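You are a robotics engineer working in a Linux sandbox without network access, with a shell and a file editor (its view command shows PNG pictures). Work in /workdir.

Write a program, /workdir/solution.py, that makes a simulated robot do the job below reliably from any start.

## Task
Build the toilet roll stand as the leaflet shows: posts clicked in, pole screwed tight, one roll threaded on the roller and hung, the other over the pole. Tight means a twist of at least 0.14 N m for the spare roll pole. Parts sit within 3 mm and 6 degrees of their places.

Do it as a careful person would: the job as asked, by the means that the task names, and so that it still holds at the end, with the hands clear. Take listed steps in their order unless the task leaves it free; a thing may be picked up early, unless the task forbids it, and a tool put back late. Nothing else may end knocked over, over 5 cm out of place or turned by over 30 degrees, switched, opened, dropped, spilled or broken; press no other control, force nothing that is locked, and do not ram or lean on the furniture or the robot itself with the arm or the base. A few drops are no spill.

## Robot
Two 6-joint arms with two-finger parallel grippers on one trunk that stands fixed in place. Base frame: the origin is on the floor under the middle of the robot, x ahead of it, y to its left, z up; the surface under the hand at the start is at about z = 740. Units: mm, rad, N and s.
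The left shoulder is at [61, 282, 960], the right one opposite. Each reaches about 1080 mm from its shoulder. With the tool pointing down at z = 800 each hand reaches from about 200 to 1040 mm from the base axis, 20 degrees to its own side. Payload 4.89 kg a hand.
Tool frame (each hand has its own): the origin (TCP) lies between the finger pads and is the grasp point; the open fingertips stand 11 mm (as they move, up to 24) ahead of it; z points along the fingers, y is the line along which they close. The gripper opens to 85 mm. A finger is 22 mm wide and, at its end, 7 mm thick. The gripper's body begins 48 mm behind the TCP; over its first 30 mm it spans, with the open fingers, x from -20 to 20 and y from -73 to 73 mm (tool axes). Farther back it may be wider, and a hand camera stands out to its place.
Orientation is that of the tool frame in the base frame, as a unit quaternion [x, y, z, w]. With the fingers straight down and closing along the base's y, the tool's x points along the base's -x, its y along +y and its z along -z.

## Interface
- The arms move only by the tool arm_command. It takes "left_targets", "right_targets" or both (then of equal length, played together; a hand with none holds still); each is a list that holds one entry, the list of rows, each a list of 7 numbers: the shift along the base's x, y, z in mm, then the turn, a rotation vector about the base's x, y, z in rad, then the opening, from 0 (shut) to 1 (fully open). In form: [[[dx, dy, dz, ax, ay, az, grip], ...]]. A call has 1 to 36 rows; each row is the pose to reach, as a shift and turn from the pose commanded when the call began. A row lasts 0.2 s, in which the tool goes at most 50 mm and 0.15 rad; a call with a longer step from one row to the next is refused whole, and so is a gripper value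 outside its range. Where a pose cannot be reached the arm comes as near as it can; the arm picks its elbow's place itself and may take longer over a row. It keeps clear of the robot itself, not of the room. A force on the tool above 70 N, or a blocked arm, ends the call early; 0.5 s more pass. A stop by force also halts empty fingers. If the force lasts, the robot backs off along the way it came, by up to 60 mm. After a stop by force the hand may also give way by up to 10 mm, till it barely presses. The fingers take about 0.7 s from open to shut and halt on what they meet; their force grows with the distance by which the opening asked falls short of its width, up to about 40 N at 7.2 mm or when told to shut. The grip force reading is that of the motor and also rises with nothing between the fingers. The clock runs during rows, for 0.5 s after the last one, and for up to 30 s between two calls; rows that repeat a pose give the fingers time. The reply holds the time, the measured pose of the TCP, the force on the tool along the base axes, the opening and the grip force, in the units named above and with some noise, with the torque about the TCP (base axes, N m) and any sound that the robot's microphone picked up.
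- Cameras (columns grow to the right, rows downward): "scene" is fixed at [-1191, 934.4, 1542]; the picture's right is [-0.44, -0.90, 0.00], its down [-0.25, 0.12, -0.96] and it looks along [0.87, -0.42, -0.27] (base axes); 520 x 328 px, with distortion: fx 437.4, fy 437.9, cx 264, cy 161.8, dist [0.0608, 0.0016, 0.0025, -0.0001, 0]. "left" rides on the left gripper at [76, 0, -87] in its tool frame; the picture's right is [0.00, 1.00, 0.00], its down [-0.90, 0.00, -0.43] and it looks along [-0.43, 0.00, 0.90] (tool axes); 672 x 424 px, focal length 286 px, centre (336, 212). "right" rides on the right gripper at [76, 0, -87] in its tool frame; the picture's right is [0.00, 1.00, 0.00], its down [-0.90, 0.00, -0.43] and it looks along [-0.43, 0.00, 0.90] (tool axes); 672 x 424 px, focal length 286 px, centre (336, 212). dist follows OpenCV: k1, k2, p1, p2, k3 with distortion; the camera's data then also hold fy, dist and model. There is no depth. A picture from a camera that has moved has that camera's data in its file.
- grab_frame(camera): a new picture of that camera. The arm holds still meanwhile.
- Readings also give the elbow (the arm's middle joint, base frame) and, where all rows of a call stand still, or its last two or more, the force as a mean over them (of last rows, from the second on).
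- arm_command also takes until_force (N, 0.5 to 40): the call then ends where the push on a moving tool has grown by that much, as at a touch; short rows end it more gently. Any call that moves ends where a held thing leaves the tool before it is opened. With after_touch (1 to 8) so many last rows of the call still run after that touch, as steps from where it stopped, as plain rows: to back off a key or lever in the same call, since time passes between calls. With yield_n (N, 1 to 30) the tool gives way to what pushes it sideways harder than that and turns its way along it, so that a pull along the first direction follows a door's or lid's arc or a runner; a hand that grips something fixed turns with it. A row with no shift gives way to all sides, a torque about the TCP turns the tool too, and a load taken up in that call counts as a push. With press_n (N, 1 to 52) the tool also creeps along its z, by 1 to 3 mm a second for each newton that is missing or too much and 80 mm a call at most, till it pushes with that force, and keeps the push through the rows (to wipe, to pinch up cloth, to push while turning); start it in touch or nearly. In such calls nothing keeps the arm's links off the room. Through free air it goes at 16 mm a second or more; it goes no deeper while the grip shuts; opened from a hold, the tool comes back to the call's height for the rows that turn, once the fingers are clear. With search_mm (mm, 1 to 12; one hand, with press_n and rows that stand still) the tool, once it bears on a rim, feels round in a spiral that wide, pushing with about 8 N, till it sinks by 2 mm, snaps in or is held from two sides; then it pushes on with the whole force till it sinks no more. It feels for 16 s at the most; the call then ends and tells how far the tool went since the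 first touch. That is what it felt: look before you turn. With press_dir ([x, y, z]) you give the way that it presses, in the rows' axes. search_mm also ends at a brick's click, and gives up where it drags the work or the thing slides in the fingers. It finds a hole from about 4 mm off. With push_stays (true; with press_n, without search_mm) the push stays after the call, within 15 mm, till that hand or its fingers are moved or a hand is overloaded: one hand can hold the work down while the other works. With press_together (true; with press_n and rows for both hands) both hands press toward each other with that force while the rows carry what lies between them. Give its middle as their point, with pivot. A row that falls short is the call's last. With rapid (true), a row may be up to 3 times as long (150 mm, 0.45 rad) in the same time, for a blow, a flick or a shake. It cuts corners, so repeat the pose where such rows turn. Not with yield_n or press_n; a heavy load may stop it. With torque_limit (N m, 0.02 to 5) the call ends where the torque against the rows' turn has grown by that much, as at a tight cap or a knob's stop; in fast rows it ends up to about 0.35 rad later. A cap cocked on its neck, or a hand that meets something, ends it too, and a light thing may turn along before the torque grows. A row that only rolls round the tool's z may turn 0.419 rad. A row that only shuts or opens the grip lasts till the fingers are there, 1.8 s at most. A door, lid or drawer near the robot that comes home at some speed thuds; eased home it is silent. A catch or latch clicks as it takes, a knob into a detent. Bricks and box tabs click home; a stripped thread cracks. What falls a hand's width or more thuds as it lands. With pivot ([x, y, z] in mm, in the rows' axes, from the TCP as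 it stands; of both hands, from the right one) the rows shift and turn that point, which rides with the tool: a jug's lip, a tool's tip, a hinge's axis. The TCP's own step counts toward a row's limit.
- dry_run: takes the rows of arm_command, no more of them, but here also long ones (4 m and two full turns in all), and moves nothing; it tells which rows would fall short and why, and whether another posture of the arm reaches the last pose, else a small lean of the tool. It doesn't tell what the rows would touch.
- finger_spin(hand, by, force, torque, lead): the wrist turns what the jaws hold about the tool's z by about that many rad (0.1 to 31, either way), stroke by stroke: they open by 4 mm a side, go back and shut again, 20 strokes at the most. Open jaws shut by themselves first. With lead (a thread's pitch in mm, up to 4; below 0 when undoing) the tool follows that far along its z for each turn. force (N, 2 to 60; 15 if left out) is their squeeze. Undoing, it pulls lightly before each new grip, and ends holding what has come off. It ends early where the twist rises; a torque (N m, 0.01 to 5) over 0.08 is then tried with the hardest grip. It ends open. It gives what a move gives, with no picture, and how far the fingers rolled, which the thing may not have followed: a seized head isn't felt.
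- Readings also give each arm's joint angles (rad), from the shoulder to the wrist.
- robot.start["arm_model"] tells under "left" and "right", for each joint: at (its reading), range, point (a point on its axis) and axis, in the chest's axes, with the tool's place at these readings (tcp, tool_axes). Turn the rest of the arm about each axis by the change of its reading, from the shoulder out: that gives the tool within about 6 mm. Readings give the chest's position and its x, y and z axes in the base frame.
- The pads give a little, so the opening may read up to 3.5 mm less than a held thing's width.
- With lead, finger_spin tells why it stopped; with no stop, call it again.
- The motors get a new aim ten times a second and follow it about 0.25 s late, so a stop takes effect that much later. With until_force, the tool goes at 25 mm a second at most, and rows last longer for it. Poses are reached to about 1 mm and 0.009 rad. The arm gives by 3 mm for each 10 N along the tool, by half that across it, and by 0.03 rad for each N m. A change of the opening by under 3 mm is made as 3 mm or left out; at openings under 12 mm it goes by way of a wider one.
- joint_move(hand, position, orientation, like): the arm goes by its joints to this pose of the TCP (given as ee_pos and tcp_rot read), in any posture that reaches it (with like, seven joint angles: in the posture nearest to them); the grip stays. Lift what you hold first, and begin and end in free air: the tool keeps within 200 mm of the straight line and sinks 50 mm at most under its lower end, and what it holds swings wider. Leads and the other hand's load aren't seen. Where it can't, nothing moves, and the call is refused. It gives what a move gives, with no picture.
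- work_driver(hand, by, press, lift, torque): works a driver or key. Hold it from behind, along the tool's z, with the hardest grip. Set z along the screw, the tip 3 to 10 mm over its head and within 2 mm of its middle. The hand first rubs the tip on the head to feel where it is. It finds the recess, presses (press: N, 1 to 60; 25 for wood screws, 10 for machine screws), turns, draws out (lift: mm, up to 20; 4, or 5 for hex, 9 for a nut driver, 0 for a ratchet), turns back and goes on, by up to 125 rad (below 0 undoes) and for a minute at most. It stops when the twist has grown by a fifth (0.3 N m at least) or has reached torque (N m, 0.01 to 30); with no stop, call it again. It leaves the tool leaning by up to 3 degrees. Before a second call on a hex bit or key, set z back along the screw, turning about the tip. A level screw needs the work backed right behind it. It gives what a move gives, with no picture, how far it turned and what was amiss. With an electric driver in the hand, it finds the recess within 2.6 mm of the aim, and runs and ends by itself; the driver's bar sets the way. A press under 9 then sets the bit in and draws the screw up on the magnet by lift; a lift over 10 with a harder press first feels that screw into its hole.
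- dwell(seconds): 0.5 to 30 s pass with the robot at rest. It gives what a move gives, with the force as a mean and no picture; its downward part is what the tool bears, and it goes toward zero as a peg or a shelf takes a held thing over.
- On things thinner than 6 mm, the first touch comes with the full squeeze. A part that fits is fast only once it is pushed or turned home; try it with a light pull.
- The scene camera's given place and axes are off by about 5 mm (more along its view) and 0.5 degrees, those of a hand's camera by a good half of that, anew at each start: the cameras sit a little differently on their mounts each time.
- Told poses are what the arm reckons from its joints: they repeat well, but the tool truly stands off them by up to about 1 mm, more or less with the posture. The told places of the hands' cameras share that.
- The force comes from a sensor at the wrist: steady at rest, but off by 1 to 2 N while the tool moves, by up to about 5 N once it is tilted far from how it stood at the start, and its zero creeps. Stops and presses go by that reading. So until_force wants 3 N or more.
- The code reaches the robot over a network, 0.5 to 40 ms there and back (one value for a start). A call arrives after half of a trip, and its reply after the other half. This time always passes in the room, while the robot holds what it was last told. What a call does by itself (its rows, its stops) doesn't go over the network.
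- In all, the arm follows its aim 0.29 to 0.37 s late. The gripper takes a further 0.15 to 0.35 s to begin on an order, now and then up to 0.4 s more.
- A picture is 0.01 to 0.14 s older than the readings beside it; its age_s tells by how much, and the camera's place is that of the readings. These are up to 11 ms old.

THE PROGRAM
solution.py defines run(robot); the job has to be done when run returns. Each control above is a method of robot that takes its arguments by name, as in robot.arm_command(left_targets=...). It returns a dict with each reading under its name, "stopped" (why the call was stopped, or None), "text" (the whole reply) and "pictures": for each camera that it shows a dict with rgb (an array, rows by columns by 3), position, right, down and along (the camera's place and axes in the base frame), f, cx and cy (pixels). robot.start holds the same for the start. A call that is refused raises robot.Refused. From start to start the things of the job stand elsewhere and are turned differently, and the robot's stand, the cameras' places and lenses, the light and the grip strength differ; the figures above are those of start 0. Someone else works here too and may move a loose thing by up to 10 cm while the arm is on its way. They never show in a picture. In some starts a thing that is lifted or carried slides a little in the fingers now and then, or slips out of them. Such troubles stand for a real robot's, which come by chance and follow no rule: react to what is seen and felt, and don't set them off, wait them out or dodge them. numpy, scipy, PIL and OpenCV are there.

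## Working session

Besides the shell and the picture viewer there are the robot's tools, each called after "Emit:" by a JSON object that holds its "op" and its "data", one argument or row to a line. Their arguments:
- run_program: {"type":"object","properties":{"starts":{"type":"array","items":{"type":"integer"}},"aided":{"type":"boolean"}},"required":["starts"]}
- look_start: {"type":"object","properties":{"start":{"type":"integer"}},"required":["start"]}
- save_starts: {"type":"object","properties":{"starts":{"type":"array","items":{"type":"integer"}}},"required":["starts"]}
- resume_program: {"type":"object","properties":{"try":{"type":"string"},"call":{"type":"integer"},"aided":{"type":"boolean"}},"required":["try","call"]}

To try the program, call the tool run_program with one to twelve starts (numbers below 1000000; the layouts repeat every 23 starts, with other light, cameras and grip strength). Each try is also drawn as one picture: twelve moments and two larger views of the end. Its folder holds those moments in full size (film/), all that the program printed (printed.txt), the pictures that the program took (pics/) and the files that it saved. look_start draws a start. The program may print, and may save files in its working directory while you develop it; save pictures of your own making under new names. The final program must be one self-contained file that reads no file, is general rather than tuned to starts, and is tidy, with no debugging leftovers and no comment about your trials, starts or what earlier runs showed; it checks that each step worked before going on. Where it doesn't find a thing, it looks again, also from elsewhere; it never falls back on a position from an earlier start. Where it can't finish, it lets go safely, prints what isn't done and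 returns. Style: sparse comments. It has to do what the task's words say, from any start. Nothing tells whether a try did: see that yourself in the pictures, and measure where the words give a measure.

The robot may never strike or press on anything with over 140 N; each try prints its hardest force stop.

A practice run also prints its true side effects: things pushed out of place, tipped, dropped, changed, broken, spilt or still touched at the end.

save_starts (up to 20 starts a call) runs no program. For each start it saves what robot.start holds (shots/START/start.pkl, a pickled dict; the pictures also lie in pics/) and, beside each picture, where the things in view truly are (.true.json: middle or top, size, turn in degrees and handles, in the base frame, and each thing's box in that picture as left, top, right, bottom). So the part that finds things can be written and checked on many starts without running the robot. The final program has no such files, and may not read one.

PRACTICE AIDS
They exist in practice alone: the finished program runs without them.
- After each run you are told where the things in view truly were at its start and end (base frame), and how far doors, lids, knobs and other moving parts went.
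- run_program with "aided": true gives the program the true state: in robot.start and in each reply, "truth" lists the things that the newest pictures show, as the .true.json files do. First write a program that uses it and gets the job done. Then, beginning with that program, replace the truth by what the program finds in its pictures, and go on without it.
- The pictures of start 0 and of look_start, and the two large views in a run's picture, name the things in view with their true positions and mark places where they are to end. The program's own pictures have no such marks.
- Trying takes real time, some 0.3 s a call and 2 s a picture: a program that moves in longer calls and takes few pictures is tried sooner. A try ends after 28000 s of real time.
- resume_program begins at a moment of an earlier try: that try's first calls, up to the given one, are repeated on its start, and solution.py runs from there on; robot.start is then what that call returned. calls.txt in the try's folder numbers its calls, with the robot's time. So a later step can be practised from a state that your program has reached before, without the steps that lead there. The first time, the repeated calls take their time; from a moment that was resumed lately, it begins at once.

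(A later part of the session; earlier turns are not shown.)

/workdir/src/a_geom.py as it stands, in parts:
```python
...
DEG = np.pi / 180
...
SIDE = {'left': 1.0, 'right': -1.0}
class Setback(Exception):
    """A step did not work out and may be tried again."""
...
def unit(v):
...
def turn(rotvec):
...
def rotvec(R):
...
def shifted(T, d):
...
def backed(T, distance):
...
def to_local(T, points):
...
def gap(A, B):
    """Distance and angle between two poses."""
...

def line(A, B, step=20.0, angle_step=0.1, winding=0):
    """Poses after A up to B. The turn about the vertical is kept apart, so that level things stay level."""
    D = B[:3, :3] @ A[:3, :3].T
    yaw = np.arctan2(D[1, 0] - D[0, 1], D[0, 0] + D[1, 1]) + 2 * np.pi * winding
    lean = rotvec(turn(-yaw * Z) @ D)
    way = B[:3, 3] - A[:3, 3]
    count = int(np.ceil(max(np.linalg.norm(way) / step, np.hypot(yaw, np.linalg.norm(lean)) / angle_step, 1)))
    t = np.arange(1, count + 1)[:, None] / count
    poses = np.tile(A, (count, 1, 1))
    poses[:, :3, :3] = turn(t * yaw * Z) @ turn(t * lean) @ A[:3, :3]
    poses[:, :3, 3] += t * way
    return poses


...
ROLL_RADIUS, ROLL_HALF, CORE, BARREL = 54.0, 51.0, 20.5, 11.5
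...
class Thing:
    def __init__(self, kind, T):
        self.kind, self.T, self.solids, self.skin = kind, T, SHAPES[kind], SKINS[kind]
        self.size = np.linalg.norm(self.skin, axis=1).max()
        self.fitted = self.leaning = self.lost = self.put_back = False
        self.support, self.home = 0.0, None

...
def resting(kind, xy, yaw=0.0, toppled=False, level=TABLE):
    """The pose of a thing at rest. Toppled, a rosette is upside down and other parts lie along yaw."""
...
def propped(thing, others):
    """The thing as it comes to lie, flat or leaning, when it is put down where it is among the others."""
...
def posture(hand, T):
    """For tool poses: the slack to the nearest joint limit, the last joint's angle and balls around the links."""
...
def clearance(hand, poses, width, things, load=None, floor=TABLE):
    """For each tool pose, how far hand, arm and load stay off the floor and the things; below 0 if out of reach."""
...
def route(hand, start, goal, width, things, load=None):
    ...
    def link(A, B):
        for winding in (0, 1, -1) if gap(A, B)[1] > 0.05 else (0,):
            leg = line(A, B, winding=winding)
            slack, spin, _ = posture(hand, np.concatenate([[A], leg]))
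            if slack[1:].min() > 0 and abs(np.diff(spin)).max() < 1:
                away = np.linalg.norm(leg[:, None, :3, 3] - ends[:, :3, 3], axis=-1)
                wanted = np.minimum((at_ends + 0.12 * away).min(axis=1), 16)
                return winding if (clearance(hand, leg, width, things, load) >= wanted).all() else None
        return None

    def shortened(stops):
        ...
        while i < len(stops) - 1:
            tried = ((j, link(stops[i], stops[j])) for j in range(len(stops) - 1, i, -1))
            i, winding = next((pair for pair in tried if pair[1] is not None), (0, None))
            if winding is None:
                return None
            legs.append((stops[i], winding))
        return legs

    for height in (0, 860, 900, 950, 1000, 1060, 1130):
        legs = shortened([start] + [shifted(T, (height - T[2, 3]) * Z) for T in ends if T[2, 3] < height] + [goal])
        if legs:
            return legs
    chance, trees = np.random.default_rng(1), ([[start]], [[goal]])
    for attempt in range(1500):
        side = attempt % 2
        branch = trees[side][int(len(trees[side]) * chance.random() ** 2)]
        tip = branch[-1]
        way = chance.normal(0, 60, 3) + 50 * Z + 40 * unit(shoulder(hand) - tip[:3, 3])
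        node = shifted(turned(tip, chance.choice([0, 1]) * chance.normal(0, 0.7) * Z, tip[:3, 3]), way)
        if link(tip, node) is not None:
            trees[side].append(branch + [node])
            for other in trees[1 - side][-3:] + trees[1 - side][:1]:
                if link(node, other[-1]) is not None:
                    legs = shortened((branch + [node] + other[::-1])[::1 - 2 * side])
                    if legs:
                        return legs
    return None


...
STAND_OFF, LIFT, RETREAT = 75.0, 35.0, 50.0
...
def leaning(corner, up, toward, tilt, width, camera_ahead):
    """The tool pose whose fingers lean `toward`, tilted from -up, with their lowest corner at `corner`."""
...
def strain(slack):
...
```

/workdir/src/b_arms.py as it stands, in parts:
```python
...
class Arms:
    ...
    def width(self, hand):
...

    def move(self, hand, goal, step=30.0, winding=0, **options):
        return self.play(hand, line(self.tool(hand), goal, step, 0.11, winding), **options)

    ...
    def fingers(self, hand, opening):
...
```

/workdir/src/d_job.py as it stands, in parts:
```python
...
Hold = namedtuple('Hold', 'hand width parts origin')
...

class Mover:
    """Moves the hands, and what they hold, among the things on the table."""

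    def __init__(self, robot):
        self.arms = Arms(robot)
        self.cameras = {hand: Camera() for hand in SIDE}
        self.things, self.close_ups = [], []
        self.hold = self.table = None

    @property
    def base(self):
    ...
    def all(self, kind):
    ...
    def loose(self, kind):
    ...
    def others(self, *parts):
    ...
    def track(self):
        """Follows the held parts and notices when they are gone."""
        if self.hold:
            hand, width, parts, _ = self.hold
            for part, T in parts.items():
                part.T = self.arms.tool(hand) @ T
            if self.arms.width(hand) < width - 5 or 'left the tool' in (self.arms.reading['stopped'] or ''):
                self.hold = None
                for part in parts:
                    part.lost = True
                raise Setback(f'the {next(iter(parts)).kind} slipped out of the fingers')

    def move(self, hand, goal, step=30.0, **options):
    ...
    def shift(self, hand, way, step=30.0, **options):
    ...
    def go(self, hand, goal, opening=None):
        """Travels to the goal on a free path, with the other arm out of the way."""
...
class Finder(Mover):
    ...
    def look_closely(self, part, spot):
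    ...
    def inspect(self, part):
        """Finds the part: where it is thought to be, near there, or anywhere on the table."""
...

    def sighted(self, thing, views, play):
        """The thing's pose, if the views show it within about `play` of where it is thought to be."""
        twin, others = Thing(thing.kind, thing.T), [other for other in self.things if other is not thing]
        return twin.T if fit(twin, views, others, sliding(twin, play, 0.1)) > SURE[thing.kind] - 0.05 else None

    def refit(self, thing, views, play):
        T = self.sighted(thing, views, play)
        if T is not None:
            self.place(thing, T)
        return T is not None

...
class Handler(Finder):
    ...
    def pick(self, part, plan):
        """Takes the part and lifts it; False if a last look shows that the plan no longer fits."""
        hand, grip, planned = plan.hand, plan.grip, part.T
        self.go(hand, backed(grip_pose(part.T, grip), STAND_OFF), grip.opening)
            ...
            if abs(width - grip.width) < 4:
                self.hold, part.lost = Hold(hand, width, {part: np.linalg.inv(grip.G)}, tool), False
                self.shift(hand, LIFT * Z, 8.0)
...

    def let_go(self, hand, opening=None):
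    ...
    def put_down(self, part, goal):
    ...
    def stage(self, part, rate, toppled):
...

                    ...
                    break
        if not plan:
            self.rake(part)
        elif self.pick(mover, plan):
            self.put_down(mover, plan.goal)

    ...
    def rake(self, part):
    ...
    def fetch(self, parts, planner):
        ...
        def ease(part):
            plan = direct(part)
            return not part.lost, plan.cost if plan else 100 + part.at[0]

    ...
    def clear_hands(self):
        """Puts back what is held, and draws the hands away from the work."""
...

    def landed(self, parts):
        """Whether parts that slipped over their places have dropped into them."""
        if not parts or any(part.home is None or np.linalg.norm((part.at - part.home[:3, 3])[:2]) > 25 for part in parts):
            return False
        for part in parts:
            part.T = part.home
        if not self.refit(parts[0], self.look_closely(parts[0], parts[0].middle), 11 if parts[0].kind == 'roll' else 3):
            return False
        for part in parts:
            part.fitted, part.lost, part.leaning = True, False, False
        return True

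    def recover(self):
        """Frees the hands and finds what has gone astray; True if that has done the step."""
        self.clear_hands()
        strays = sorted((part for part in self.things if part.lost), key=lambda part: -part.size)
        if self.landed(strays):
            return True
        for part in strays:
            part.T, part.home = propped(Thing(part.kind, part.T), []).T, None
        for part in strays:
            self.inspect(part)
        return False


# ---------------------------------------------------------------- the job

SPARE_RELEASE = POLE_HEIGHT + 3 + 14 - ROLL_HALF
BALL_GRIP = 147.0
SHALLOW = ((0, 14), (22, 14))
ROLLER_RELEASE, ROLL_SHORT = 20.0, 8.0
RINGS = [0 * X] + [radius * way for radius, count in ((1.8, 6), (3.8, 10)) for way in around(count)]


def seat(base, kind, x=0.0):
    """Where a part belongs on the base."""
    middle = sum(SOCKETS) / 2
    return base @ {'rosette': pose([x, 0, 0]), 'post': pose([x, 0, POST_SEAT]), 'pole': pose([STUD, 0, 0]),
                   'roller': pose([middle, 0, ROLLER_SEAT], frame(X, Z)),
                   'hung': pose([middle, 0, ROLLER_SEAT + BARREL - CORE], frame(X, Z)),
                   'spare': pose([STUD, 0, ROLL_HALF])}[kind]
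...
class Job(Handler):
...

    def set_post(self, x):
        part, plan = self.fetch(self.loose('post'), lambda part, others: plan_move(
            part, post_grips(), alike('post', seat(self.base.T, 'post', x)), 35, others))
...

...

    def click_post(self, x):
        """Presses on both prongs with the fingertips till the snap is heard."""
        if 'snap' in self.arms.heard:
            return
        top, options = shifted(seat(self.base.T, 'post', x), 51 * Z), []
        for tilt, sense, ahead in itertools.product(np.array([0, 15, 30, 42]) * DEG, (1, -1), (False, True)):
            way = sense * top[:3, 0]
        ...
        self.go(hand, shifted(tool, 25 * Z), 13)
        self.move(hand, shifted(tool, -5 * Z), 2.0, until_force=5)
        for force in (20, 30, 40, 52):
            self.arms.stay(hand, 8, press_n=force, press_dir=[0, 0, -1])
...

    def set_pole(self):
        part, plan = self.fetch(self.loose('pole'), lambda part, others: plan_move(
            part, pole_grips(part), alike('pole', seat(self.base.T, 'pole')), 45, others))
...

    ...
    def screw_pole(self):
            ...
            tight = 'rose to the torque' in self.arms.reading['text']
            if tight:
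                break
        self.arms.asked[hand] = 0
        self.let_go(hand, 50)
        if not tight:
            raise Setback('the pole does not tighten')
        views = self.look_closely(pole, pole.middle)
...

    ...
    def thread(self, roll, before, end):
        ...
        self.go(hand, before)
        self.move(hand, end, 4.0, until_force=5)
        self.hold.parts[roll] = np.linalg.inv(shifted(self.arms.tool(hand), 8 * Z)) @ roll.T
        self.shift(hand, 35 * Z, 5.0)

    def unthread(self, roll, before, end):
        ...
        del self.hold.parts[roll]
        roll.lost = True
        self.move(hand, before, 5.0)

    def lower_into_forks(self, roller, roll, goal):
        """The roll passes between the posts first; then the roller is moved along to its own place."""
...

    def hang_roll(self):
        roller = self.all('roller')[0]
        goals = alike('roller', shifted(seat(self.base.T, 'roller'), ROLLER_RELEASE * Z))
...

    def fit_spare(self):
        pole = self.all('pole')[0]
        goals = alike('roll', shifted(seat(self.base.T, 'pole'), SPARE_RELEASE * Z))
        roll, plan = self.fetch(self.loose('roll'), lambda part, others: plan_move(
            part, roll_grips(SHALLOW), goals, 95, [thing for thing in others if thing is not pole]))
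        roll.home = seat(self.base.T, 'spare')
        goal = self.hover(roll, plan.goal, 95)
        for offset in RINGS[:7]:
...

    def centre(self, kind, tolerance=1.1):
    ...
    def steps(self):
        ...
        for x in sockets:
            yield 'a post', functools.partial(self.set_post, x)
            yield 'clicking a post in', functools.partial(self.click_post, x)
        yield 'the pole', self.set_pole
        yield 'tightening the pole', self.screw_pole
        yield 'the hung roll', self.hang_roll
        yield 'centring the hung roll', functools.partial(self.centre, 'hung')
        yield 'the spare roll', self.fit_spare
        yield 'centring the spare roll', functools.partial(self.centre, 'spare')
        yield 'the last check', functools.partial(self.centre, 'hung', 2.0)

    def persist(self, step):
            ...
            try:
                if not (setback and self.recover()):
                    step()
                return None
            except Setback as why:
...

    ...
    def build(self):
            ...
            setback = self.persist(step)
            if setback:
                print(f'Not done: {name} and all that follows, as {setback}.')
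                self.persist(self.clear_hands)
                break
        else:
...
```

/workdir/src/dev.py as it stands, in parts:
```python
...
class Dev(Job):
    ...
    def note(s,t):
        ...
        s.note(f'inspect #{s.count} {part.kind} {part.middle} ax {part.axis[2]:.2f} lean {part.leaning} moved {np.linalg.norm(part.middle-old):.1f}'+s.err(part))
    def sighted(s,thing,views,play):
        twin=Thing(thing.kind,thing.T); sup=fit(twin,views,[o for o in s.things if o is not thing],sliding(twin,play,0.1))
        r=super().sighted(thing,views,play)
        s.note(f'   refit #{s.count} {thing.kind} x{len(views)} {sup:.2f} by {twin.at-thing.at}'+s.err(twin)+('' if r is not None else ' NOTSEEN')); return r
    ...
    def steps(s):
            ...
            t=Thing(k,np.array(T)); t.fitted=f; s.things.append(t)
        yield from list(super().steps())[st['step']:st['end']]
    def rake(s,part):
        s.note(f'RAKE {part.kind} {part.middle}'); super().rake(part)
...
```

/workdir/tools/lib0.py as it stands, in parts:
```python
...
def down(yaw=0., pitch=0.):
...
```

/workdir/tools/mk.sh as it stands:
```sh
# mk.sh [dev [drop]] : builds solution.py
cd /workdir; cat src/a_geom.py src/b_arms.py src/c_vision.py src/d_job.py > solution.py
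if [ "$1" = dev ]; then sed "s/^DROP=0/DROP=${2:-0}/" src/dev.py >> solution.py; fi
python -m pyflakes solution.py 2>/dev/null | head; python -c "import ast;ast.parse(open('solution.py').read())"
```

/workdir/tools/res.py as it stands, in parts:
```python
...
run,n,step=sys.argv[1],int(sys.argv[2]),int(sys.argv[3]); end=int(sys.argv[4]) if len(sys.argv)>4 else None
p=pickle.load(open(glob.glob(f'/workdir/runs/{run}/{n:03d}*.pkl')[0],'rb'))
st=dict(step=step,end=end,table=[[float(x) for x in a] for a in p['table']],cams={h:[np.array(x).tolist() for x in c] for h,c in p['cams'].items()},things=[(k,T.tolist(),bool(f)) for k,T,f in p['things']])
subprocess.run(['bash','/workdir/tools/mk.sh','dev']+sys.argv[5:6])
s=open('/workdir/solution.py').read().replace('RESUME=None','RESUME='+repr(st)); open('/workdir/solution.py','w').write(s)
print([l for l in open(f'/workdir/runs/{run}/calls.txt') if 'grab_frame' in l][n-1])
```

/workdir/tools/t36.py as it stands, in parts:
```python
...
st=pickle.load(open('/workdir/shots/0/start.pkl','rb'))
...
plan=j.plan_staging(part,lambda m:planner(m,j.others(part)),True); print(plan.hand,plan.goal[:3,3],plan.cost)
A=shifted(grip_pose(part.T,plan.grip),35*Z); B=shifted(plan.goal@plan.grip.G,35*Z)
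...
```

```bash
cd /workdir && export OMP_NUM_THREADS=1 && python - <<'E'
def edit(p,pairs):
    s=open(p).read()
    for a,b in pairs:
        assert s.count(a)==1,(p,s.count(a),a)
        s=s.replace(a,b)
    open(p,'w').write(s)
edit('src/a_geom.py',[
('''def line(A, B, step=20.0, angle_step=0.1, winding=0):
    """Poses after A up to B. The turn about the vertical is kept apart, so that level things stay level."""
    D = B[:3, :3] @ A[:3, :3].T
    yaw = np.arctan2(D[1, 0] - D[0, 1], D[0, 0] + D[1, 1]) + 2 * np.pi * winding
    lean = rotvec(turn(-yaw * Z) @ D)
''','''def swivel(A, B, near=0.0):
    """The turn about the vertical from A to B, taken the way round that comes closest to `near`."""
    D = B[:3, :3] @ A[:3, :3].T
    yaw = np.arctan2(D[1, 0] - D[0, 1], D[0, 0] + D[1, 1])
    return yaw + 2 * np.pi * np.round((near - yaw) / (2 * np.pi))


def line(A, B, step=20.0, angle_step=0.1, winding=0.0):
    """Poses after A up to B. The turn about the vertical is kept apart, so that level things stay level."""
    yaw = swivel(A, B, winding)
    lean = rotvec(turn(-yaw * Z) @ B[:3, :3] @ A[:3, :3].T)
'''),
('''        for winding in (0, 1, -1) if gap(A, B)[1] > 0.05 else (0,):
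''','''        for winding in swivel(A, B) + 2 * np.pi * np.array([0, 1, -1] if gap(A, B)[1] > 0.05 else [0]):
'''),
('''    for height in (0, 860, 900, 950, 1000, 1060, 1130):
        legs = shortened([start] + [shifted(T, (height - T[2, 3]) * Z) for T in ends if T[2, 3] < height] + [goal])
        if legs:
            return legs
''','''    straight, front = line(start, goal), ends[:, 0, 3].min() - 30
    middle, across = straight[len(straight) // 2], unit(np.cross(Z, (goal - start)[:3, 3]))
    detours = itertools.product((780, 830, 870, 910, 950, 1000, 1060, 1130),
                                (0,) if load is None else (0, 70, -70, 140, -140, 220, -220))
    for height, aside in sorted(detours, key=lambda detour: 1.5 * detour[0] + abs(detour[1])):
        stops = [start, shifted(middle, aside * across), goal] if aside else [start, goal]
        if stops[1][0, 3] > front:
            legs = shortened([start] + [shifted(T, max(height - T[2, 3], 0) * Z) for T in stops] + [goal])
            if legs:
                return legs
'''),
('''        if link(tip, node) is not None:
''','''        if (load is None or attempt > 700 or node[0, 3] > front) and link(tip, node) is not None:
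'''),
("self.fitted = self.leaning = self.lost = self.put_back = False","self.fitted = self.leaning = self.lost = self.handled = self.put_back = False"),
])
edit('src/b_arms.py',[("def move(self, hand, goal, step=30.0, winding=0, **options)","def move(self, hand, goal, step=30.0, winding=0.0, **options)")])
s=open('src/d_job.py').read()
a=s.index("    def landed(self, parts):"); b=s.index("# ---------------------------------------------------------------- the job")
s=s[:a]+'''    def landed(self, parts):
        """Whether parts that slipped over their places have dropped into them."""
        if any(part.home is None or np.linalg.norm((part.at - part.home[:3, 3])[:2]) > 25 for part in parts):
            return False
        for part in parts:
            part.T = part.home
        part = parts[0]
        return self.refit(part, self.look_closely(part, part.middle), 11 if part.kind == 'roll' else 3, doubt=-0.05)

    def draw_out(self, roller, roll):
        """Feels for the roller at the ends of the lying roll, draws it out and lets it down."""
        options = []
        for out, hand in itertools.product((roll.axis, -roll.axis), SIDE):
            tool = leaning(roll.at + (ROLL_HALF + 25) * out - 17 * Z, Z, -out, 12 * DEG, 23, False)
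            poses = np.array([backed(tool, STAND_OFF)] + [shifted(tool, d * out) for d in (0, 50, 100, 150)])
            cost = strain(posture(hand, poses)[0].min()) - 2 * np.sign((roller.at - roll.at) @ out)
            if np.isfinite(cost) and clearance(hand, poses, 45, self.others(roller, roll)).min() > 3:
                options.append((cost, hand, poses))
        for _, hand, (above, tool, *_, clear) in sorted(options, key=lambda option: option[0]):
            self.go(hand, above, 45)
            self.move(hand, tool, 4.0, until_force=5)
            if self.arms.fingers(hand, 0) > 3:
                self.arms.move(hand, shifted(clear, 4 * Z), 5.0, until_force=12)
                self.arms.shift(hand, -36 * Z, 4.0, until_force=4)
                roller.T = resting('roller', (self.arms.tool(hand) @ [0, 0, 0, 1] - 55 * unit(clear - tool)[:, 3])[:2], roll.yaw)
                return self.let_go(hand, 45)
            self.let_go(hand, 45)

    def recover(self):
        """Frees the hands and finds what has gone astray."""
        self.clear_hands()
        strays = sorted((part for part in self.things if part.lost), key=lambda part: part.kind == 'roller')
        if strays and self.landed(strays):
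            for part in strays:
                part.fitted, part.lost, part.leaning = True, False, False
            return
        for part in strays:
            part.T, part.fitted, part.home = propped(Thing(part.kind, part.T), []).T, False, None
        for part in strays:
            if part.kind == 'roller' and strays[0].kind == 'roll' and strays[0].lying:
                self.draw_out(part, strays[0])
            self.inspect(part)
        for part in strays:
            part.lost = False


'''+s[b:]
open('src/d_job.py','w').write(s)
edit('src/d_job.py',[
("""                roller.T = resting('roller', (self.arms.tool(hand) @ [0, 0, 0, 1] - 55 * unit(clear - tool)[:, 3])[:2], roll.yaw)
""","""                roller.T = resting('roller', self.arms.tool(hand)[:2, 3] - (clear - tool)[:2, 3] / 3, roll.yaw)
"""),
('''    def sighted(self, thing, views, play):''','''    def sighted(self, thing, views, play, doubt=0.05):'''),
("SURE[thing.kind] - 0.05 else None","SURE[thing.kind] - doubt else None"),
('''    def refit(self, thing, views, play):
        T = self.sighted(thing, views, play)''','''    def refit(self, thing, views, play, doubt=0.05):
        T = self.sighted(thing, views, play, doubt)'''),
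("self.hold, part.lost = Hold(hand, width, {part: np.linalg.inv(grip.G)}, tool), False","self.hold, part.handled = Hold(hand, width, {part: np.linalg.inv(grip.G)}, tool), True"),
("return not part.lost, plan.cost","return not part.handled, plan.cost"),
('''        part.lost = True
        self.let_go(hand, grip.opening)''','''        part.lost = part.handled = True
        self.let_go(hand, grip.opening)'''),
("""                if not (setback and self.recover()):
                    step()
                return None""","""                if setback:
                    self.recover()
                step()
                return None"""),
('''    def click_post(self, x):
        """Presses on both prongs with the fingertips till the snap is heard."""
        if 'snap' in self.arms.heard:
            return
        top, options = shifted(seat(self.base.T, 'post', x), 51 * Z), []
''','''    def click_post(self, post):
        """Presses on both prongs with the fingertips till the snap is heard."""
        top, options = shifted(post.T, 51 * Z), []
'''),
('''        self.move(hand, shifted(tool, -5 * Z), 2.0, until_force=5)
        for force''','''        if not self.move(hand, shifted(tool, -5 * Z), 2.0, until_force=5):
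            post.lost, post.home = True, None
            raise Setback('the post is not in its socket')
        for force'''),
('''    def set_post(self, x):
''','''    def fit_post(self, x):
        def standing():
            return [post for post in self.all('post') if post.fitted and abs(to_local(self.base.T, post.at)[0] - x) < 9]

        if not standing():
            self.set_post(x)
        if 'snap' not in self.arms.heard:
            self.click_post(standing()[0])

    def set_post(self, x):
'''),
('''    def set_pole(self):
''','''    def fit_pole(self):
        if self.loose('pole'):
            self.set_pole()
        self.screw_pole()

    def set_pole(self):
'''),
("""            if tight:
                break
        self.arms.asked[hand] = 0
        self.let_go(hand, 50)
        if not tight:
""","""            if tight or self.arms.width(hand) < 20:
                break
        self.arms.asked[hand] = 0
        self.let_go(hand, 50)
        if not tight:
            pole.lost, pole.home = True, None
"""),
('''        self.move(hand, end, 4.0, until_force=5)
        self.hold.parts[roll] = np.linalg.inv(shifted(self.arms.tool(hand), 8 * Z)) @ roll.T
''','''        roll.lost = True
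        self.move(hand, end, 4.0, until_force=5)
        self.hold.parts[roll], roll.lost = np.linalg.inv(shifted(self.arms.tool(hand), 8 * Z)) @ roll.T, False
'''),
('''    def hang_roll(self):
''','''    def fit_hung(self):
        if self.loose('roller'):
            self.hang_roll()
        self.centre('hung')

    def hang_roll(self):
'''),
('''    def fit_spare(self):
''','''    def fit_spare(self):
        if self.loose('roll'):
            self.set_spare()
        self.centre('spare')

    def set_spare(self):
'''),
("""            yield 'a post', functools.partial(self.set_post, x)
            yield 'clicking a post in', functools.partial(self.click_post, x)
        yield 'the pole', self.set_pole
        yield 'tightening the pole', self.screw_pole
        yield 'the hung roll', self.hang_roll
        yield 'centring the hung roll', functools.partial(self.centre, 'hung')
        yield 'the spare roll', self.fit_spare
        yield 'centring the spare roll', functools.partial(self.centre, 'spare')
""","""            yield 'a post', functools.partial(self.fit_post, x)
        yield 'the pole', self.fit_pole
        yield 'the hung roll', self.fit_hung
        yield 'the spare roll', self.fit_spare
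"""),
])
edit('src/dev.py',[("def sighted(s,thing,views,play):","def sighted(s,thing,views,play,doubt=0.05):"),("r=super().sighted(thing,views,play)","r=super().sighted(thing,views,play,doubt)"),
("    def rake(s,part):","    def draw_out(s,a,b):\n        s.note('DRAWOUT'); super().draw_out(a,b); s.note(f'   drawn {a.at}')\n    def rake(s,part):"),
("        yield from list(super().steps())[st['step']:st['end']]","        for i in st['lost']: s.things[i].lost=True\n        if st['lost']: yield 'recover',s.recover\n        yield from list(super().steps())[st['step']:st['end']]")])
edit('tools/res.py',[("st=dict(step=step,","import os\nst=dict(lost=[i for i,t in enumerate(p['things']) if str(i) in os.environ.get('LOST','').split()],step=step,"),
("print([l for","print([(i,k,T[:3,3].round().tolist()) for i,(k,T,f) in enumerate(p['things']) if not f])\nprint([l for")])
E
python tools/t36.py | tail -4; cat tools/dry.py; python tools/res.py 029_start81 70 7 8
```

```text
[916.22  43.87 910.  ] [ 0.43  0.48 -0.77] 0.0
[723.61  27.69 910.  ] [ 0.63 -0.1  -0.77] -0.9891567906433035
[726.91 212.01 910.  ] [ 0.32 -0.56 -0.77] -0.8902411115789735
[726.91 212.01 804.54] [ 0.32 -0.56 -0.77] 0.0
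"""Planner test without the simulator."""
import sys, json, time, pickle, numpy as np
src=''.join(open('/workdir/src/'+f).read() for f in ('a_geom.py','b_arms.py','c_vision.py','d_job.py'))
exec(compile(src,'sol','exec'))
np.set_printoptions(precision=1,suppress=True,linewidth=150)
KIND={'stand base':'base','post rosette':'rosette','cradle post':'post','spare roll pole':'pole','stand roller':'roller','fresh toilet roll':'roll'}
def layout(k):
    th={}
    for c in ['scene','left','right']:
        for t in json.load(open(f'/workdir/shots/{k}/pics/000_{c}.true.json'))['things']: th[(t['name'],tuple(t['centre']))]=t
    return list(th.values())
def from_truth(t):
    kind=KIND[t['name']]; c=t['centre']; yaw=t['yaw']*DEG
    if kind=='base': return Thing(kind,pose([c[0],c[1],BASE_TOP],turn(yaw*Z)))
    if kind=='pole': return Thing(kind,pose([c[0],c[1],c[2]-77]))
    T=resting(kind,c[:2],yaw,kind in('post','roller'))
    if kind=='roller' and c[2]>752: T[2,3]=c[2]
    return Thing(kind,T)
def fixtures(things):
    p=[t for t in things if t.kind=='pole'][0].at; cy=p[1]-260; dx=p[0]-880
    return [Thing('rack',pose([p[0],p[1]+60,TABLE],turn(np.pi/2*Z))),Thing('rest',pose([655+dx,cy-280,TABLE],turn(np.pi/2*Z))),Thing('leaflet',resting('leaflet',(1070+dx,cy)))],((570+dx,1200+dx),(cy-650,cy+650))
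class Fake:
    class Refused(Exception): pass
    def __init__(s,k):
        s.start=pickle.load(open(f'/workdir/shots/{k}/start.pkl','rb')); s.r={k:v for k,v in s.start.items() if k!='pictures'}; s.r['stopped']=None; s.calls=0; s.rows=0; s.want=0
    def arm_command(s,**kw):
        h='left' if 'left_targets' in kw else 'right'; rows=np.array(kw[h+'_targets'][0]); s.calls+=1; s.rows+=len(rows)
        assert 1<=len(rows)<=36
        d=np.diff(np.vstack([np.zeros(7),rows]),axis=0); assert np.linalg.norm(d[:,:3],axis=1).max()<=50 and np.linalg.norm(d[:,3:6],axis=1).max()<=0.15, d
        r=dict(s.r); r[h+'_ee_pos']=np.array(r[h+'_ee_pos'])+rows[-1,:3]
        r[h+'_tcp_rot']=(Rotation.from_rotvec(rows[-1,3:6])*Rotation.from_quat(r[h+'_tcp_rot'])).as_quat()
        r[h+'_grip_width']=max(rows[-1,6]*85,s.want if rows[-1,6]==0 else 0); r['text']='heard: snap' if 'press_n' in kw else ''; s.r=r; return r
    def finger_spin(s,**kw): return dict(s.r,text='rose to the torque')
def fit(*a): return 1
class Dry(Job):
    def report(s,t): s.log.append(f'SETBACK {t}')
    def survey(s):
        s.things=[from_truth(t) for t in s.lay]; f,s.table=fixtures(s.things); s.things+=f
    def look(s,hand): return None
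    def inspect(s,part):
        if part.kind in PARTS and part.lying: part.T=pose(part.at,frame(part.axis,Z))
        s.look_closely(part,part.middle)
    def confirm(s,part,hand): return True
    def sighted(s,t,*a): return t.T
    def lower(s,part,goal,*a,**k):
        super().lower(part,goal,*a,**k); return 0
    def pick(s,part,plan):
        s.arms.robot.want=plan.grip.width; t=grip_pose(part.T,plan.grip); p=plan.goal@plan.grip.G
        s.log.append(f"{part.kind}:{plan.hand[0]}{np.degrees(np.arccos(min(1,-t[2,2]))):.0f}/{np.degrees(np.arccos(min(1,-p[2,2]))):.0f}"+(f"tw{plan.grip.twist/DEG:.0f}" if plan.grip.twist else '')+f"({plan.cost:.1f})")
        return super().pick(part,plan)
    def put_down(s,part,goal): s.log[-1]+='>'+str(goal[:2,3].round()); super().put_down(part,goal)
    def drag_base(s,way,d):
        s.log.append(f'DRAG {d} {way}'); s.arms.robot.want=18; super().drag_base(way,d)
    def click_post(s,x): s.arms.robot.want=0; super().click_post(x)
    def nudge(s,roll,miss): s.arms.robot.want=0; super().nudge(roll,miss)
    def centre(s,kind,*a):
        roll = min(s.all('roll'), key=lambda roll: np.linalg.norm(roll.at - seat(s.base.T, kind)[:3, 3]))
        if kind=='spare':
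            bad=0
            for w in around(6):
                roll.T=shifted(seat(s.base.T,'spare'),6*w)
                try: super().centre(kind)
                except Setback as e: bad+=1
            if bad: s.log.append(f'NUDGEFAIL{bad}')
        else: super().centre(kind)
if __name__=='__main__':
  for k in (list(map(int,sys.argv[1:])) or range(23)):
    t0=time.time(); r=Fake(k); j=Dry(r); j.lay=layout(k); j.log=[]
    j.build(); res=''
    print(k,f'{time.time()-t0:.0f}s',' '.join(l for l in j.log if '>' in l or not ':' in l),flush=True)
[(0, 'roll', [938.0, -375.0, 791.0]), (1, 'roll', [795.0, -525.0, 794.0]), (2, 'leaflet', [1058.0, 34.0, 745.0]), (3, 'base', [795.0, -135.0, 760.0]), (5, 'rack', [883.0, 319.0, 740.0]), (10, 'roller', [787.0, -524.0, 752.0]), (11, 'rest', [655.0, -281.0, 740.0])]
374 787.4 s grab_frame
```

```bash
cd /workdir && export OMP_NUM_THREADS=1 && cat > tools/ed.py <<'E'
def edit(p,pairs):
    s=open('/workdir/'+p).read()
    for a,b in pairs:
        assert s.count(a)==1,(p,s.count(a),a)
        s=s.replace(a,b)
    open('/workdir/'+p,'w').write(s)
E
python - <<'E'
exec(open('tools/ed.py').read())
edit('src/d_job.py',[("""        if not plan:
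            self.rake(part)
        elif self.pick""","""        if not plan:
            around_it = [roll for roll in near if roll.kind == 'roll' and roll.lying and reaches_into(part, roll)]
            self.draw_out(part, around_it[0]) if around_it else self.rake(part)
        elif self.pick"""),
("""class Mover:
""","""def reaches_into(rod, roll):
    points = to_local(roll.T, rod.surface)
    return ((abs(points[:, 2]) < ROLL_HALF) & (np.hypot(points[:, 0], points[:, 1]) < CORE)).any()


class Mover:
""")])
edit('src/d_job.py',[("""            around_it = [roll for roll in near if roll.kind == 'roll' and roll.lying and reaches_into(part, roll)]
            self.draw_out(part, around_it[0]) if around_it else self.rake(part)
        elif self.pick(mover, plan):
            self.put_down(mover, plan.goal)""","""            for roll in near:
                if part.kind == 'roller' and roll.kind == 'roll' and roll.lying and reaches_into(part, roll):
                    return self.draw_out(part, roll)
            self.rake(part)
        elif self.pick(mover, plan):
            self.put_down(mover, plan.goal)""")])
E
LOST="1 10" python tools/res.py 029_start81 70 7 8 | tail -1
```

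```text
(no output)
```

Emit:
{"op": "resume_program", "data": {
  "try": "029_start81",
  "call": 374,
  "aided": true
}}

```text
start 81: the program ran to its end; ended at 953 s after 94 calls; force stops 0; side effects: none; picture: runs/030_start81/film.png
truly, at the start (base frame, mm): stand base middle [834.0, -138.0, 759.0], turned -8.0 degrees; post rosette middle [640.0, 239.0, 748.0], turned -50.0 degrees; post rosette middle [850.0, 143.0, 748.0], turned 180.0 degrees; stand roller middle [615.0, -328.0, 751.0], turned 123.0 degrees; fresh toilet roll middle [760.0, -330.0, 791.0], turned -114.0 degrees; fresh toilet roll middle [938.0, -374.0, 791.0], turned -147.0 degrees; cradle post middle [748.0, 298.0, 751.0], turned 173.0 degrees; cradle post middle [709.0, 38.0, 751.0], turned -48.0 degrees; spare roll pole middle [880.0, 260.0, 837.0], turned -90.0 degrees
truly, at the end (base frame, mm): stand base middle [794.0, -134.0, 759.0], turned -8.0 degrees; post rosette middle [658.0, -115.0, 768.0], turned -58.0 degrees; post rosette middle [793.0, -134.0, 768.0], turned 97.0 degrees; stand roller middle [725.0, -123.0, 850.0], turned 171.0 degrees; fresh toilet roll middle [726.0, -123.0, 841.0], turned -98.0 degrees; fresh toilet roll middle [938.0, -374.0, 791.0], turned -147.0 degrees; cradle post middle [658.0, -113.0, 813.0], turned -9.0 degrees; cradle post middle [792.0, -133.0, 813.0], turned 171.0 degrees; spare roll pole middle [893.0, -148.0, 837.0], turned -141.0 degrees
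The stand is built.
 ros 1.2 ros 1.0 post 1.0/-1 post 0.7/-1 pole 0.6 rlr 0.8 hung 1.5 spare ?
```

```bash
cd /workdir && cut -c1-140 runs/030_start81/log.txt
```

```text
 787.4 == recover
 795.0 inspect #2 roll [ 796.2 -525.2  794.5] ax 0.00 lean False moved 0.9 err [ 0.2 -2.2  0.5] yaw -95.0 tilt 90
 795.0 DRAWOUT
 818.9    drawn [ 626.7 -511.8  751.5]
 827.1 inspect #4 roller [ 637.1 -511.8  751.5] ax 0.00 lean False moved 10.4 err [-0.9  0.2  0.5] yaw 175.0 tilt 11
 827.1 == fit_hung
 835.5 inspect #6 roll [ 796.2 -525.3  794.5] ax 0.00 lean False moved 0.2 err [ 0.2 -2.3  0.5] yaw -95.0 tilt 90
 842.4 inspect #8 roller [ 637.2 -512.   751.5] ax 0.00 lean False moved 0.3 err [-0.8 -0.   0.5] yaw 175.0 tilt 11
 842.4 PICK roller [ 637.2 -512.   751.5] right tilt 12/12 tw 0 -> [ 726.  -125.2  870. ]
 847.7    refit #9 roller x1 0.28 by [ 1.3 -1.   0. ] err [ 0.5 -1.1  0.5] yaw 175.0 tilt 11
 847.7    refit #9 roller x3 0.36 by [ 0.  -0.1  0. ] err [-0.8 -0.1  0.5] yaw 175.0 tilt 11
 855.4    width 22.4 for 23.0
 866.5    refit #10 roll x1 0.65 by [2.2 0.4 0. ] err [ 2.  -1.  -0.2] yaw -94.0 tilt 90
 874.0    refit #11 base x1 0.58 by [0.2 0.1 0. ] err [ 1.4 -1.3  1. ] yaw -8.0 tilt 0
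 882.3    lowered roller -0.4
 893.9    refit #13 roll x2 0.53 by [1.4 1.5 0. ] err [ 1.3 -1.9  0. ] yaw -98.0 tilt 90
 911.0    refit #16 base x3 0.60 by [-0.   0.4  0. ] err [ 1.3 -1.   1. ] yaw -8.0 tilt 0
 911.0    refit #16 roll x3 0.46 by [-0.1 -0.2  0. ] err [ 1.1 -1.8  0. ] yaw -98.0 tilt 90
 911.0 NUDGE [-8.9  1.3 -0. ]
 946.6    refit #19 base x3 0.60 by [0.  0.2 0. ] err [ 1.3 -0.8  1. ] yaw -8.0 tilt 0
 946.6    refit #19 roll x3 0.44 by [ 0.4 -0.7  0. ] err [ 0.7 -1.   0. ] yaw -98.0 tilt 90
 946.6 == <lambda>
 951.7 == <lambda>
 952.5 END ros 1.2 ros 1.0 post 1.0/-1 post 0.7/-1 pole 0.6 rlr 0.8 hung 1.5 spare ?
```

```bash
cd /workdir && export OMP_NUM_THREADS=1 && python - <<'E'
exec(open('tools/ed.py').read())
edit('tools/dry.py',[("r['text']='heard: snap' if 'press_n' in kw else ''; s.r=r; return r","r['text']='heard: snap' if 'press_n' in kw else ''; r['stopped']='touch' if s.touch and kw.get('until_force') else None; s.r=r; return r"),
("s.rows=0; s.want=0","s.rows=0; s.want=0; s.touch=False"),
("def click_post(s,x): s.arms.robot.want=0; super().click_post(x)","def click_post(s,x): s.arms.robot.want=0; s.arms.robot.touch=True; super().click_post(x); s.arms.robot.touch=False\n    def move(s,hand,goal,*a,**k):\n        if s.hold and goal[2,3]>985: s.log.append(f'HIGH-{next(iter(s.hold.parts)).kind}{goal[:3,3].round()}')\n        return super().move(hand,goal,*a,**k)"),
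])
E
cat tools/dryall.sh; bash tools/dryall.sh 2>&1 | cut -c1-260
```

```text
cd /workdir; (timeout 550 python3 tools/dry.py 0 1 2 3 4 5 6 7 8 9 10 11 > /tmp/o1 2>&1 &  timeout 550 python3 tools/dry.py 12 13 14 15 16 17 18 19 20 21 22 > /tmp/o2 2>&1; wait); cat /tmp/o1 /tmp/o2
The stand is built.
0 6s HIGH-post[ 920.  171. 1020.] post:l25/25tw15(2.6)>[792. 432.] roll:r36/54(0.8)>[ 825. -405.] HIGH-roller[ 827.    8. 1000.] HIGH-roll[ 691.   19. 1060.] HIGH-roll[ 691.   19. 1036.] HIGH-roll[ 691.   19. 1036.]
The stand is built.
1 6s post:l0/0(0.4)>[732. 292.] roll:r36/54(0.8)>[ 795. -305.] HIGH-roller[ 738. -338. 1060.] HIGH-roller[ 787.   -2. 1060.] HIGH-roll[ 786. -301. 1060.] HIGH-roll[ 801. -140. 1060.] HIGH-roll[ 801. -140. 1036.] HIGH-roll[ 801. -140. 1036.]
The stand is built.
2 7s post:l0/0(2.2)>[732. 172.] HIGH-post[ 790. -167. 1060.] roll:l36/54(0.9)>[705. 175.] HIGH-roller[ 648.  142. 1000.] HIGH-roller[ 790. -146. 1000.] HIGH-roll[ 887. -388. 1060.] HIGH-roll[ 815. -275. 1060.] HIGH-roll[ 815. -275. 1036.] HIGH-roll[ 815. -275.
The stand is built.
3 9s HIGH-rosette[ 807.  352. 1016.] roll:r22/68(1.4)>[ 765. -515.] roller:r25/25(1.1)>[ 816. -284.] HIGH-roller[ 809.   25. 1000.] HIGH-roll[ 931. -420. 1060.] HIGH-roll[ 697.  108. 1060.] HIGH-roll[ 697.  108. 1038.] HIGH-roll[ 697.  108. 1038.]
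The stand is built.
4 9s post:l0/0(0.3)>[732. 322.] post:l25/25tw-30(4.6)>[732. 322.] roll:r36/54(0.7)>[ 825. -335.] HIGH-roller[ 850. -168. 1000.] HIGH-roller[ 790.    4. 1000.] HIGH-roll[ 946.  -90. 1060.] HIGH-roll[ 810.  -71. 1060.] HIGH-roll[ 810.  -71. 1038.] HIGH-roll[ 810
The stand is built.
5 8s post:l52/52tw30(4.2)>[792. 532.] roll:r36/54(0.8)>[ 825. -245.] HIGH-roller[ 801.   -9. 1000.] HIGH-roll[ 898. -372. 1060.] HIGH-roll[ 735.   10. 1060.] HIGH-roll[ 735.   10. 1036.] HIGH-roll[ 735.   10. 1036.]
The stand is built.
6 12s DRAG 38 [-1.   0.1 -0. ] post:l0/0(0.9)>[732. 132.] post:l0/0(1.0)>[672.  12.] roll:r36/54(0.9)>[705. -75.] HIGH-roller[ 891.  -99. 1000.] HIGH-roll[ 828. -472. 1060.] HIGH-roll[ 845. -208. 1060.] HIGH-roll[ 845. -208. 1036.] HIGH-roll[ 845. -208. 1036.]
The stand is built.
7 9s DRAG 33 [-1. -0. -0.] post:l40/40tw42(6.0)>[792. 432.] roll:r36/54(0.9)>[ 795. -525.] HIGH-roll[ 879. -308. 1060.] HIGH-roll[ 826.  -82. 1060.] HIGH-roll[ 826.  -82. 1038.] HIGH-roll[ 826.  -82. 1038.]
The stand is built.
8 10s post:l0/0(0.1)>[732. 412.] post:l0/0tw-15(4.3)>[732. 292.] HIGH-pole[ 744.   75. 1130.] roll:r36/54(0.9)>[ 795. -485.] HIGH-roller[ 816. -225. 1000.] HIGH-roller[ 754.  -12. 1000.] HIGH-roll[ 920. -172. 1060.] HIGH-roll[ 781.  -93. 1060.] HIGH-roll[ 781.
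The stand is built.
9 9s post:l0/0(1.3)>[792. 332.] roll:r36/54(0.7)>[ 885. -595.] HIGH-roller[ 880. -265. 1000.] HIGH-roller[ 776.  -51. 1000.] HIGH-roll[ 948. -272. 1060.] HIGH-roll[ 784. -322. 1060.] HIGH-roll[ 784. -322. 1038.] HIGH-roll[ 784. -322. 1038.]
The stand is built.
10 8s roll:r22/68(2.2)>[ 705. -565.] HIGH-roller[ 694. -168. 1000.] HIGH-roll[ 894. -415. 1060.] HIGH-roll[ 754.   83. 1060.] HIGH-roll[ 754.   83. 1038.] HIGH-roll[ 754.   83. 1038.]
The stand is built.
11 10s post:l0/0(0.4)>[732. 202.] post:l40/40tw30(6.4)>[732. 202.] HIGH-post[ 673. -112. 1130.] roll:r36/54(0.8)>[ 825. -395.] HIGH-roller[ 768. -428. 1000.] HIGH-roller[ 676.  -91. 1000.] HIGH-roll[ 868. -174. 1060.] HIGH-roll[ 666. -159. 1060.] HIGH-roll[ 66
The stand is built.
12 6s DRAG 43 [-1.   0.1 -0. ] roll:r36/54(1.2)>[ 795. -515.] HIGH-roller[ 657. -113. 1000.] HIGH-roll[ 905. -388. 1060.] HIGH-roll[ 859. -162. 1060.] HIGH-roll[ 859. -162. 1038.] HIGH-roll[ 859. -162. 1038.]
The stand is built.
13 6s post:r25/25(0.9)>[732. 252.] post:l52/52tw42(6.5)>[792. 432.] roll:r36/54(0.8)>[ 885. -345.] HIGH-roller[ 713. -192. 1000.] HIGH-roll[ 951. -548. 1060.] HIGH-roll[ 700.    9. 1060.] HIGH-roll[ 700.    9. 1038.] HIGH-roll[ 700.    9. 1038.]
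The stand is built.
14 7s post:l0/0(1.4)>[772. 312.] roll:r36/54(0.9)>[ 805. -585.] HIGH-roller[ 762. -290. 1060.] roll:r48/48(4.3)>[ 775. -555.] HIGH-roll[ 778. -520. 1060.] HIGH-roll[ 900. -179. 1060.] HIGH-roll[ 900. -179. 1038.] HIGH-roll[ 900. -179. 1038.]
The stand is built.
15 9s DRAG 38 [-1. -0. -0.] post:l0/0(0.9)>[732. 162.] roll:r36/54(0.9)>[ 855. -255.] HIGH-roller[ 600.  -30. 1000.] HIGH-roll[1004. -336. 1060.] HIGH-roll[ 829.    9. 1060.] HIGH-roll[ 829.    9. 1038.] HIGH-roll[ 829.    9. 1038.]
The stand is built.
16 9s post:l0/0(0.7)>[732. 192.] post:l0/0(1.9)>[762. 372.] HIGH-post[ 735. -205.  995.] HIGH-pole[ 873.  160. 1000.] HIGH-pole[ 815. -209. 1000.] roll:r36/54(0.8)>[ 795. -555.] HIGH-roller[ 762. -498. 1000.] HIGH-roller[ 869. -311. 1000.] HIGH-roller[ 837. -1
The stand is built.
17 12s DRAG 103 [-1.  -0.2 -0. ] roll:r36/54(0.9)>[ 795. -425.] HIGH-roller[ 609.  -21. 1000.] HIGH-roll[ 952. -152. 1060.] HIGH-roll[ 819.   57. 1060.] HIGH-roll[ 819.   57. 1038.] HIGH-roll[ 819.   57. 1038.]
The stand is built.
18 12s post:l0/0(0.4)>[672. -18.] post:l25/25(3.4)>[732. 132.] HIGH-post[ 866.  408. 1008.] roll:r36/54(0.9)>[705. -75.] HIGH-roller[ 903. -120. 1000.] HIGH-roll[ 894. -425. 1060.] HIGH-roll[ 857. -229. 1060.] HIGH-roll[ 857. -229. 1036.] HIGH-roll[ 857. -229.
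The stand is built.
19 8s post:l0/0(0.6)>[762. 302.] post:r40/40(2.1)>[732. 122.] roll:r36/54(0.7)>[ 825. -385.] HIGH-roller[ 824. -168. 1000.] HIGH-roll[ 816. -419. 1060.] HIGH-roll[ 757. -150. 1060.] HIGH-roll[ 757. -150. 1038.] HIGH-roll[ 757. -150. 1038.]
The stand is built.
20 11s post:l52/52tw42(6.0)>[782. 302.] roll:r36/54(0.9)>[755. 185.] HIGH-roll[ 826. -291. 1060.] HIGH-roll[ 696.  150. 1060.] HIGH-roller[ 855.  -25. 1000.] HIGH-roll[ 869. -477. 1060.] HIGH-roll[ 721.  -66. 1060.] HIGH-roll[ 721.  -66. 1036.] HIGH-roll[ 721.
The stand is built.
21 21s roller:r0/0(0.0)>[ 756. -524.] DRAG 53 [-0.9  0.3  0. ] pole:l32/32(1.6)>[694.  44.] post:l25/25(1.5)>[732. 172.] HIGH-post[ 717. -460. 1105.] roll:r36/54(2.5)>[ 765. -665.] HIGH-roller[ 765. -731. 1000.] HIGH-roller[ 809. -129. 1000.] HIGH-roll[ 863. -
The stand is built.
22 10s post:l0/0(0.2)>[732. 352.] post:l25/25(1.5)>[732. 352.] HIGH-pole[ 761.  -54. 1060.] roll:r36/54(0.9)>[ 825. -275.] roller:r0/0(0.9)>[ 756. -524.] HIGH-roller[ 836. -119. 1000.] HIGH-roller[ 764.   50. 1000.] HIGH-roll[ 905. -394. 1060.] HIGH-roll[ 730.
```

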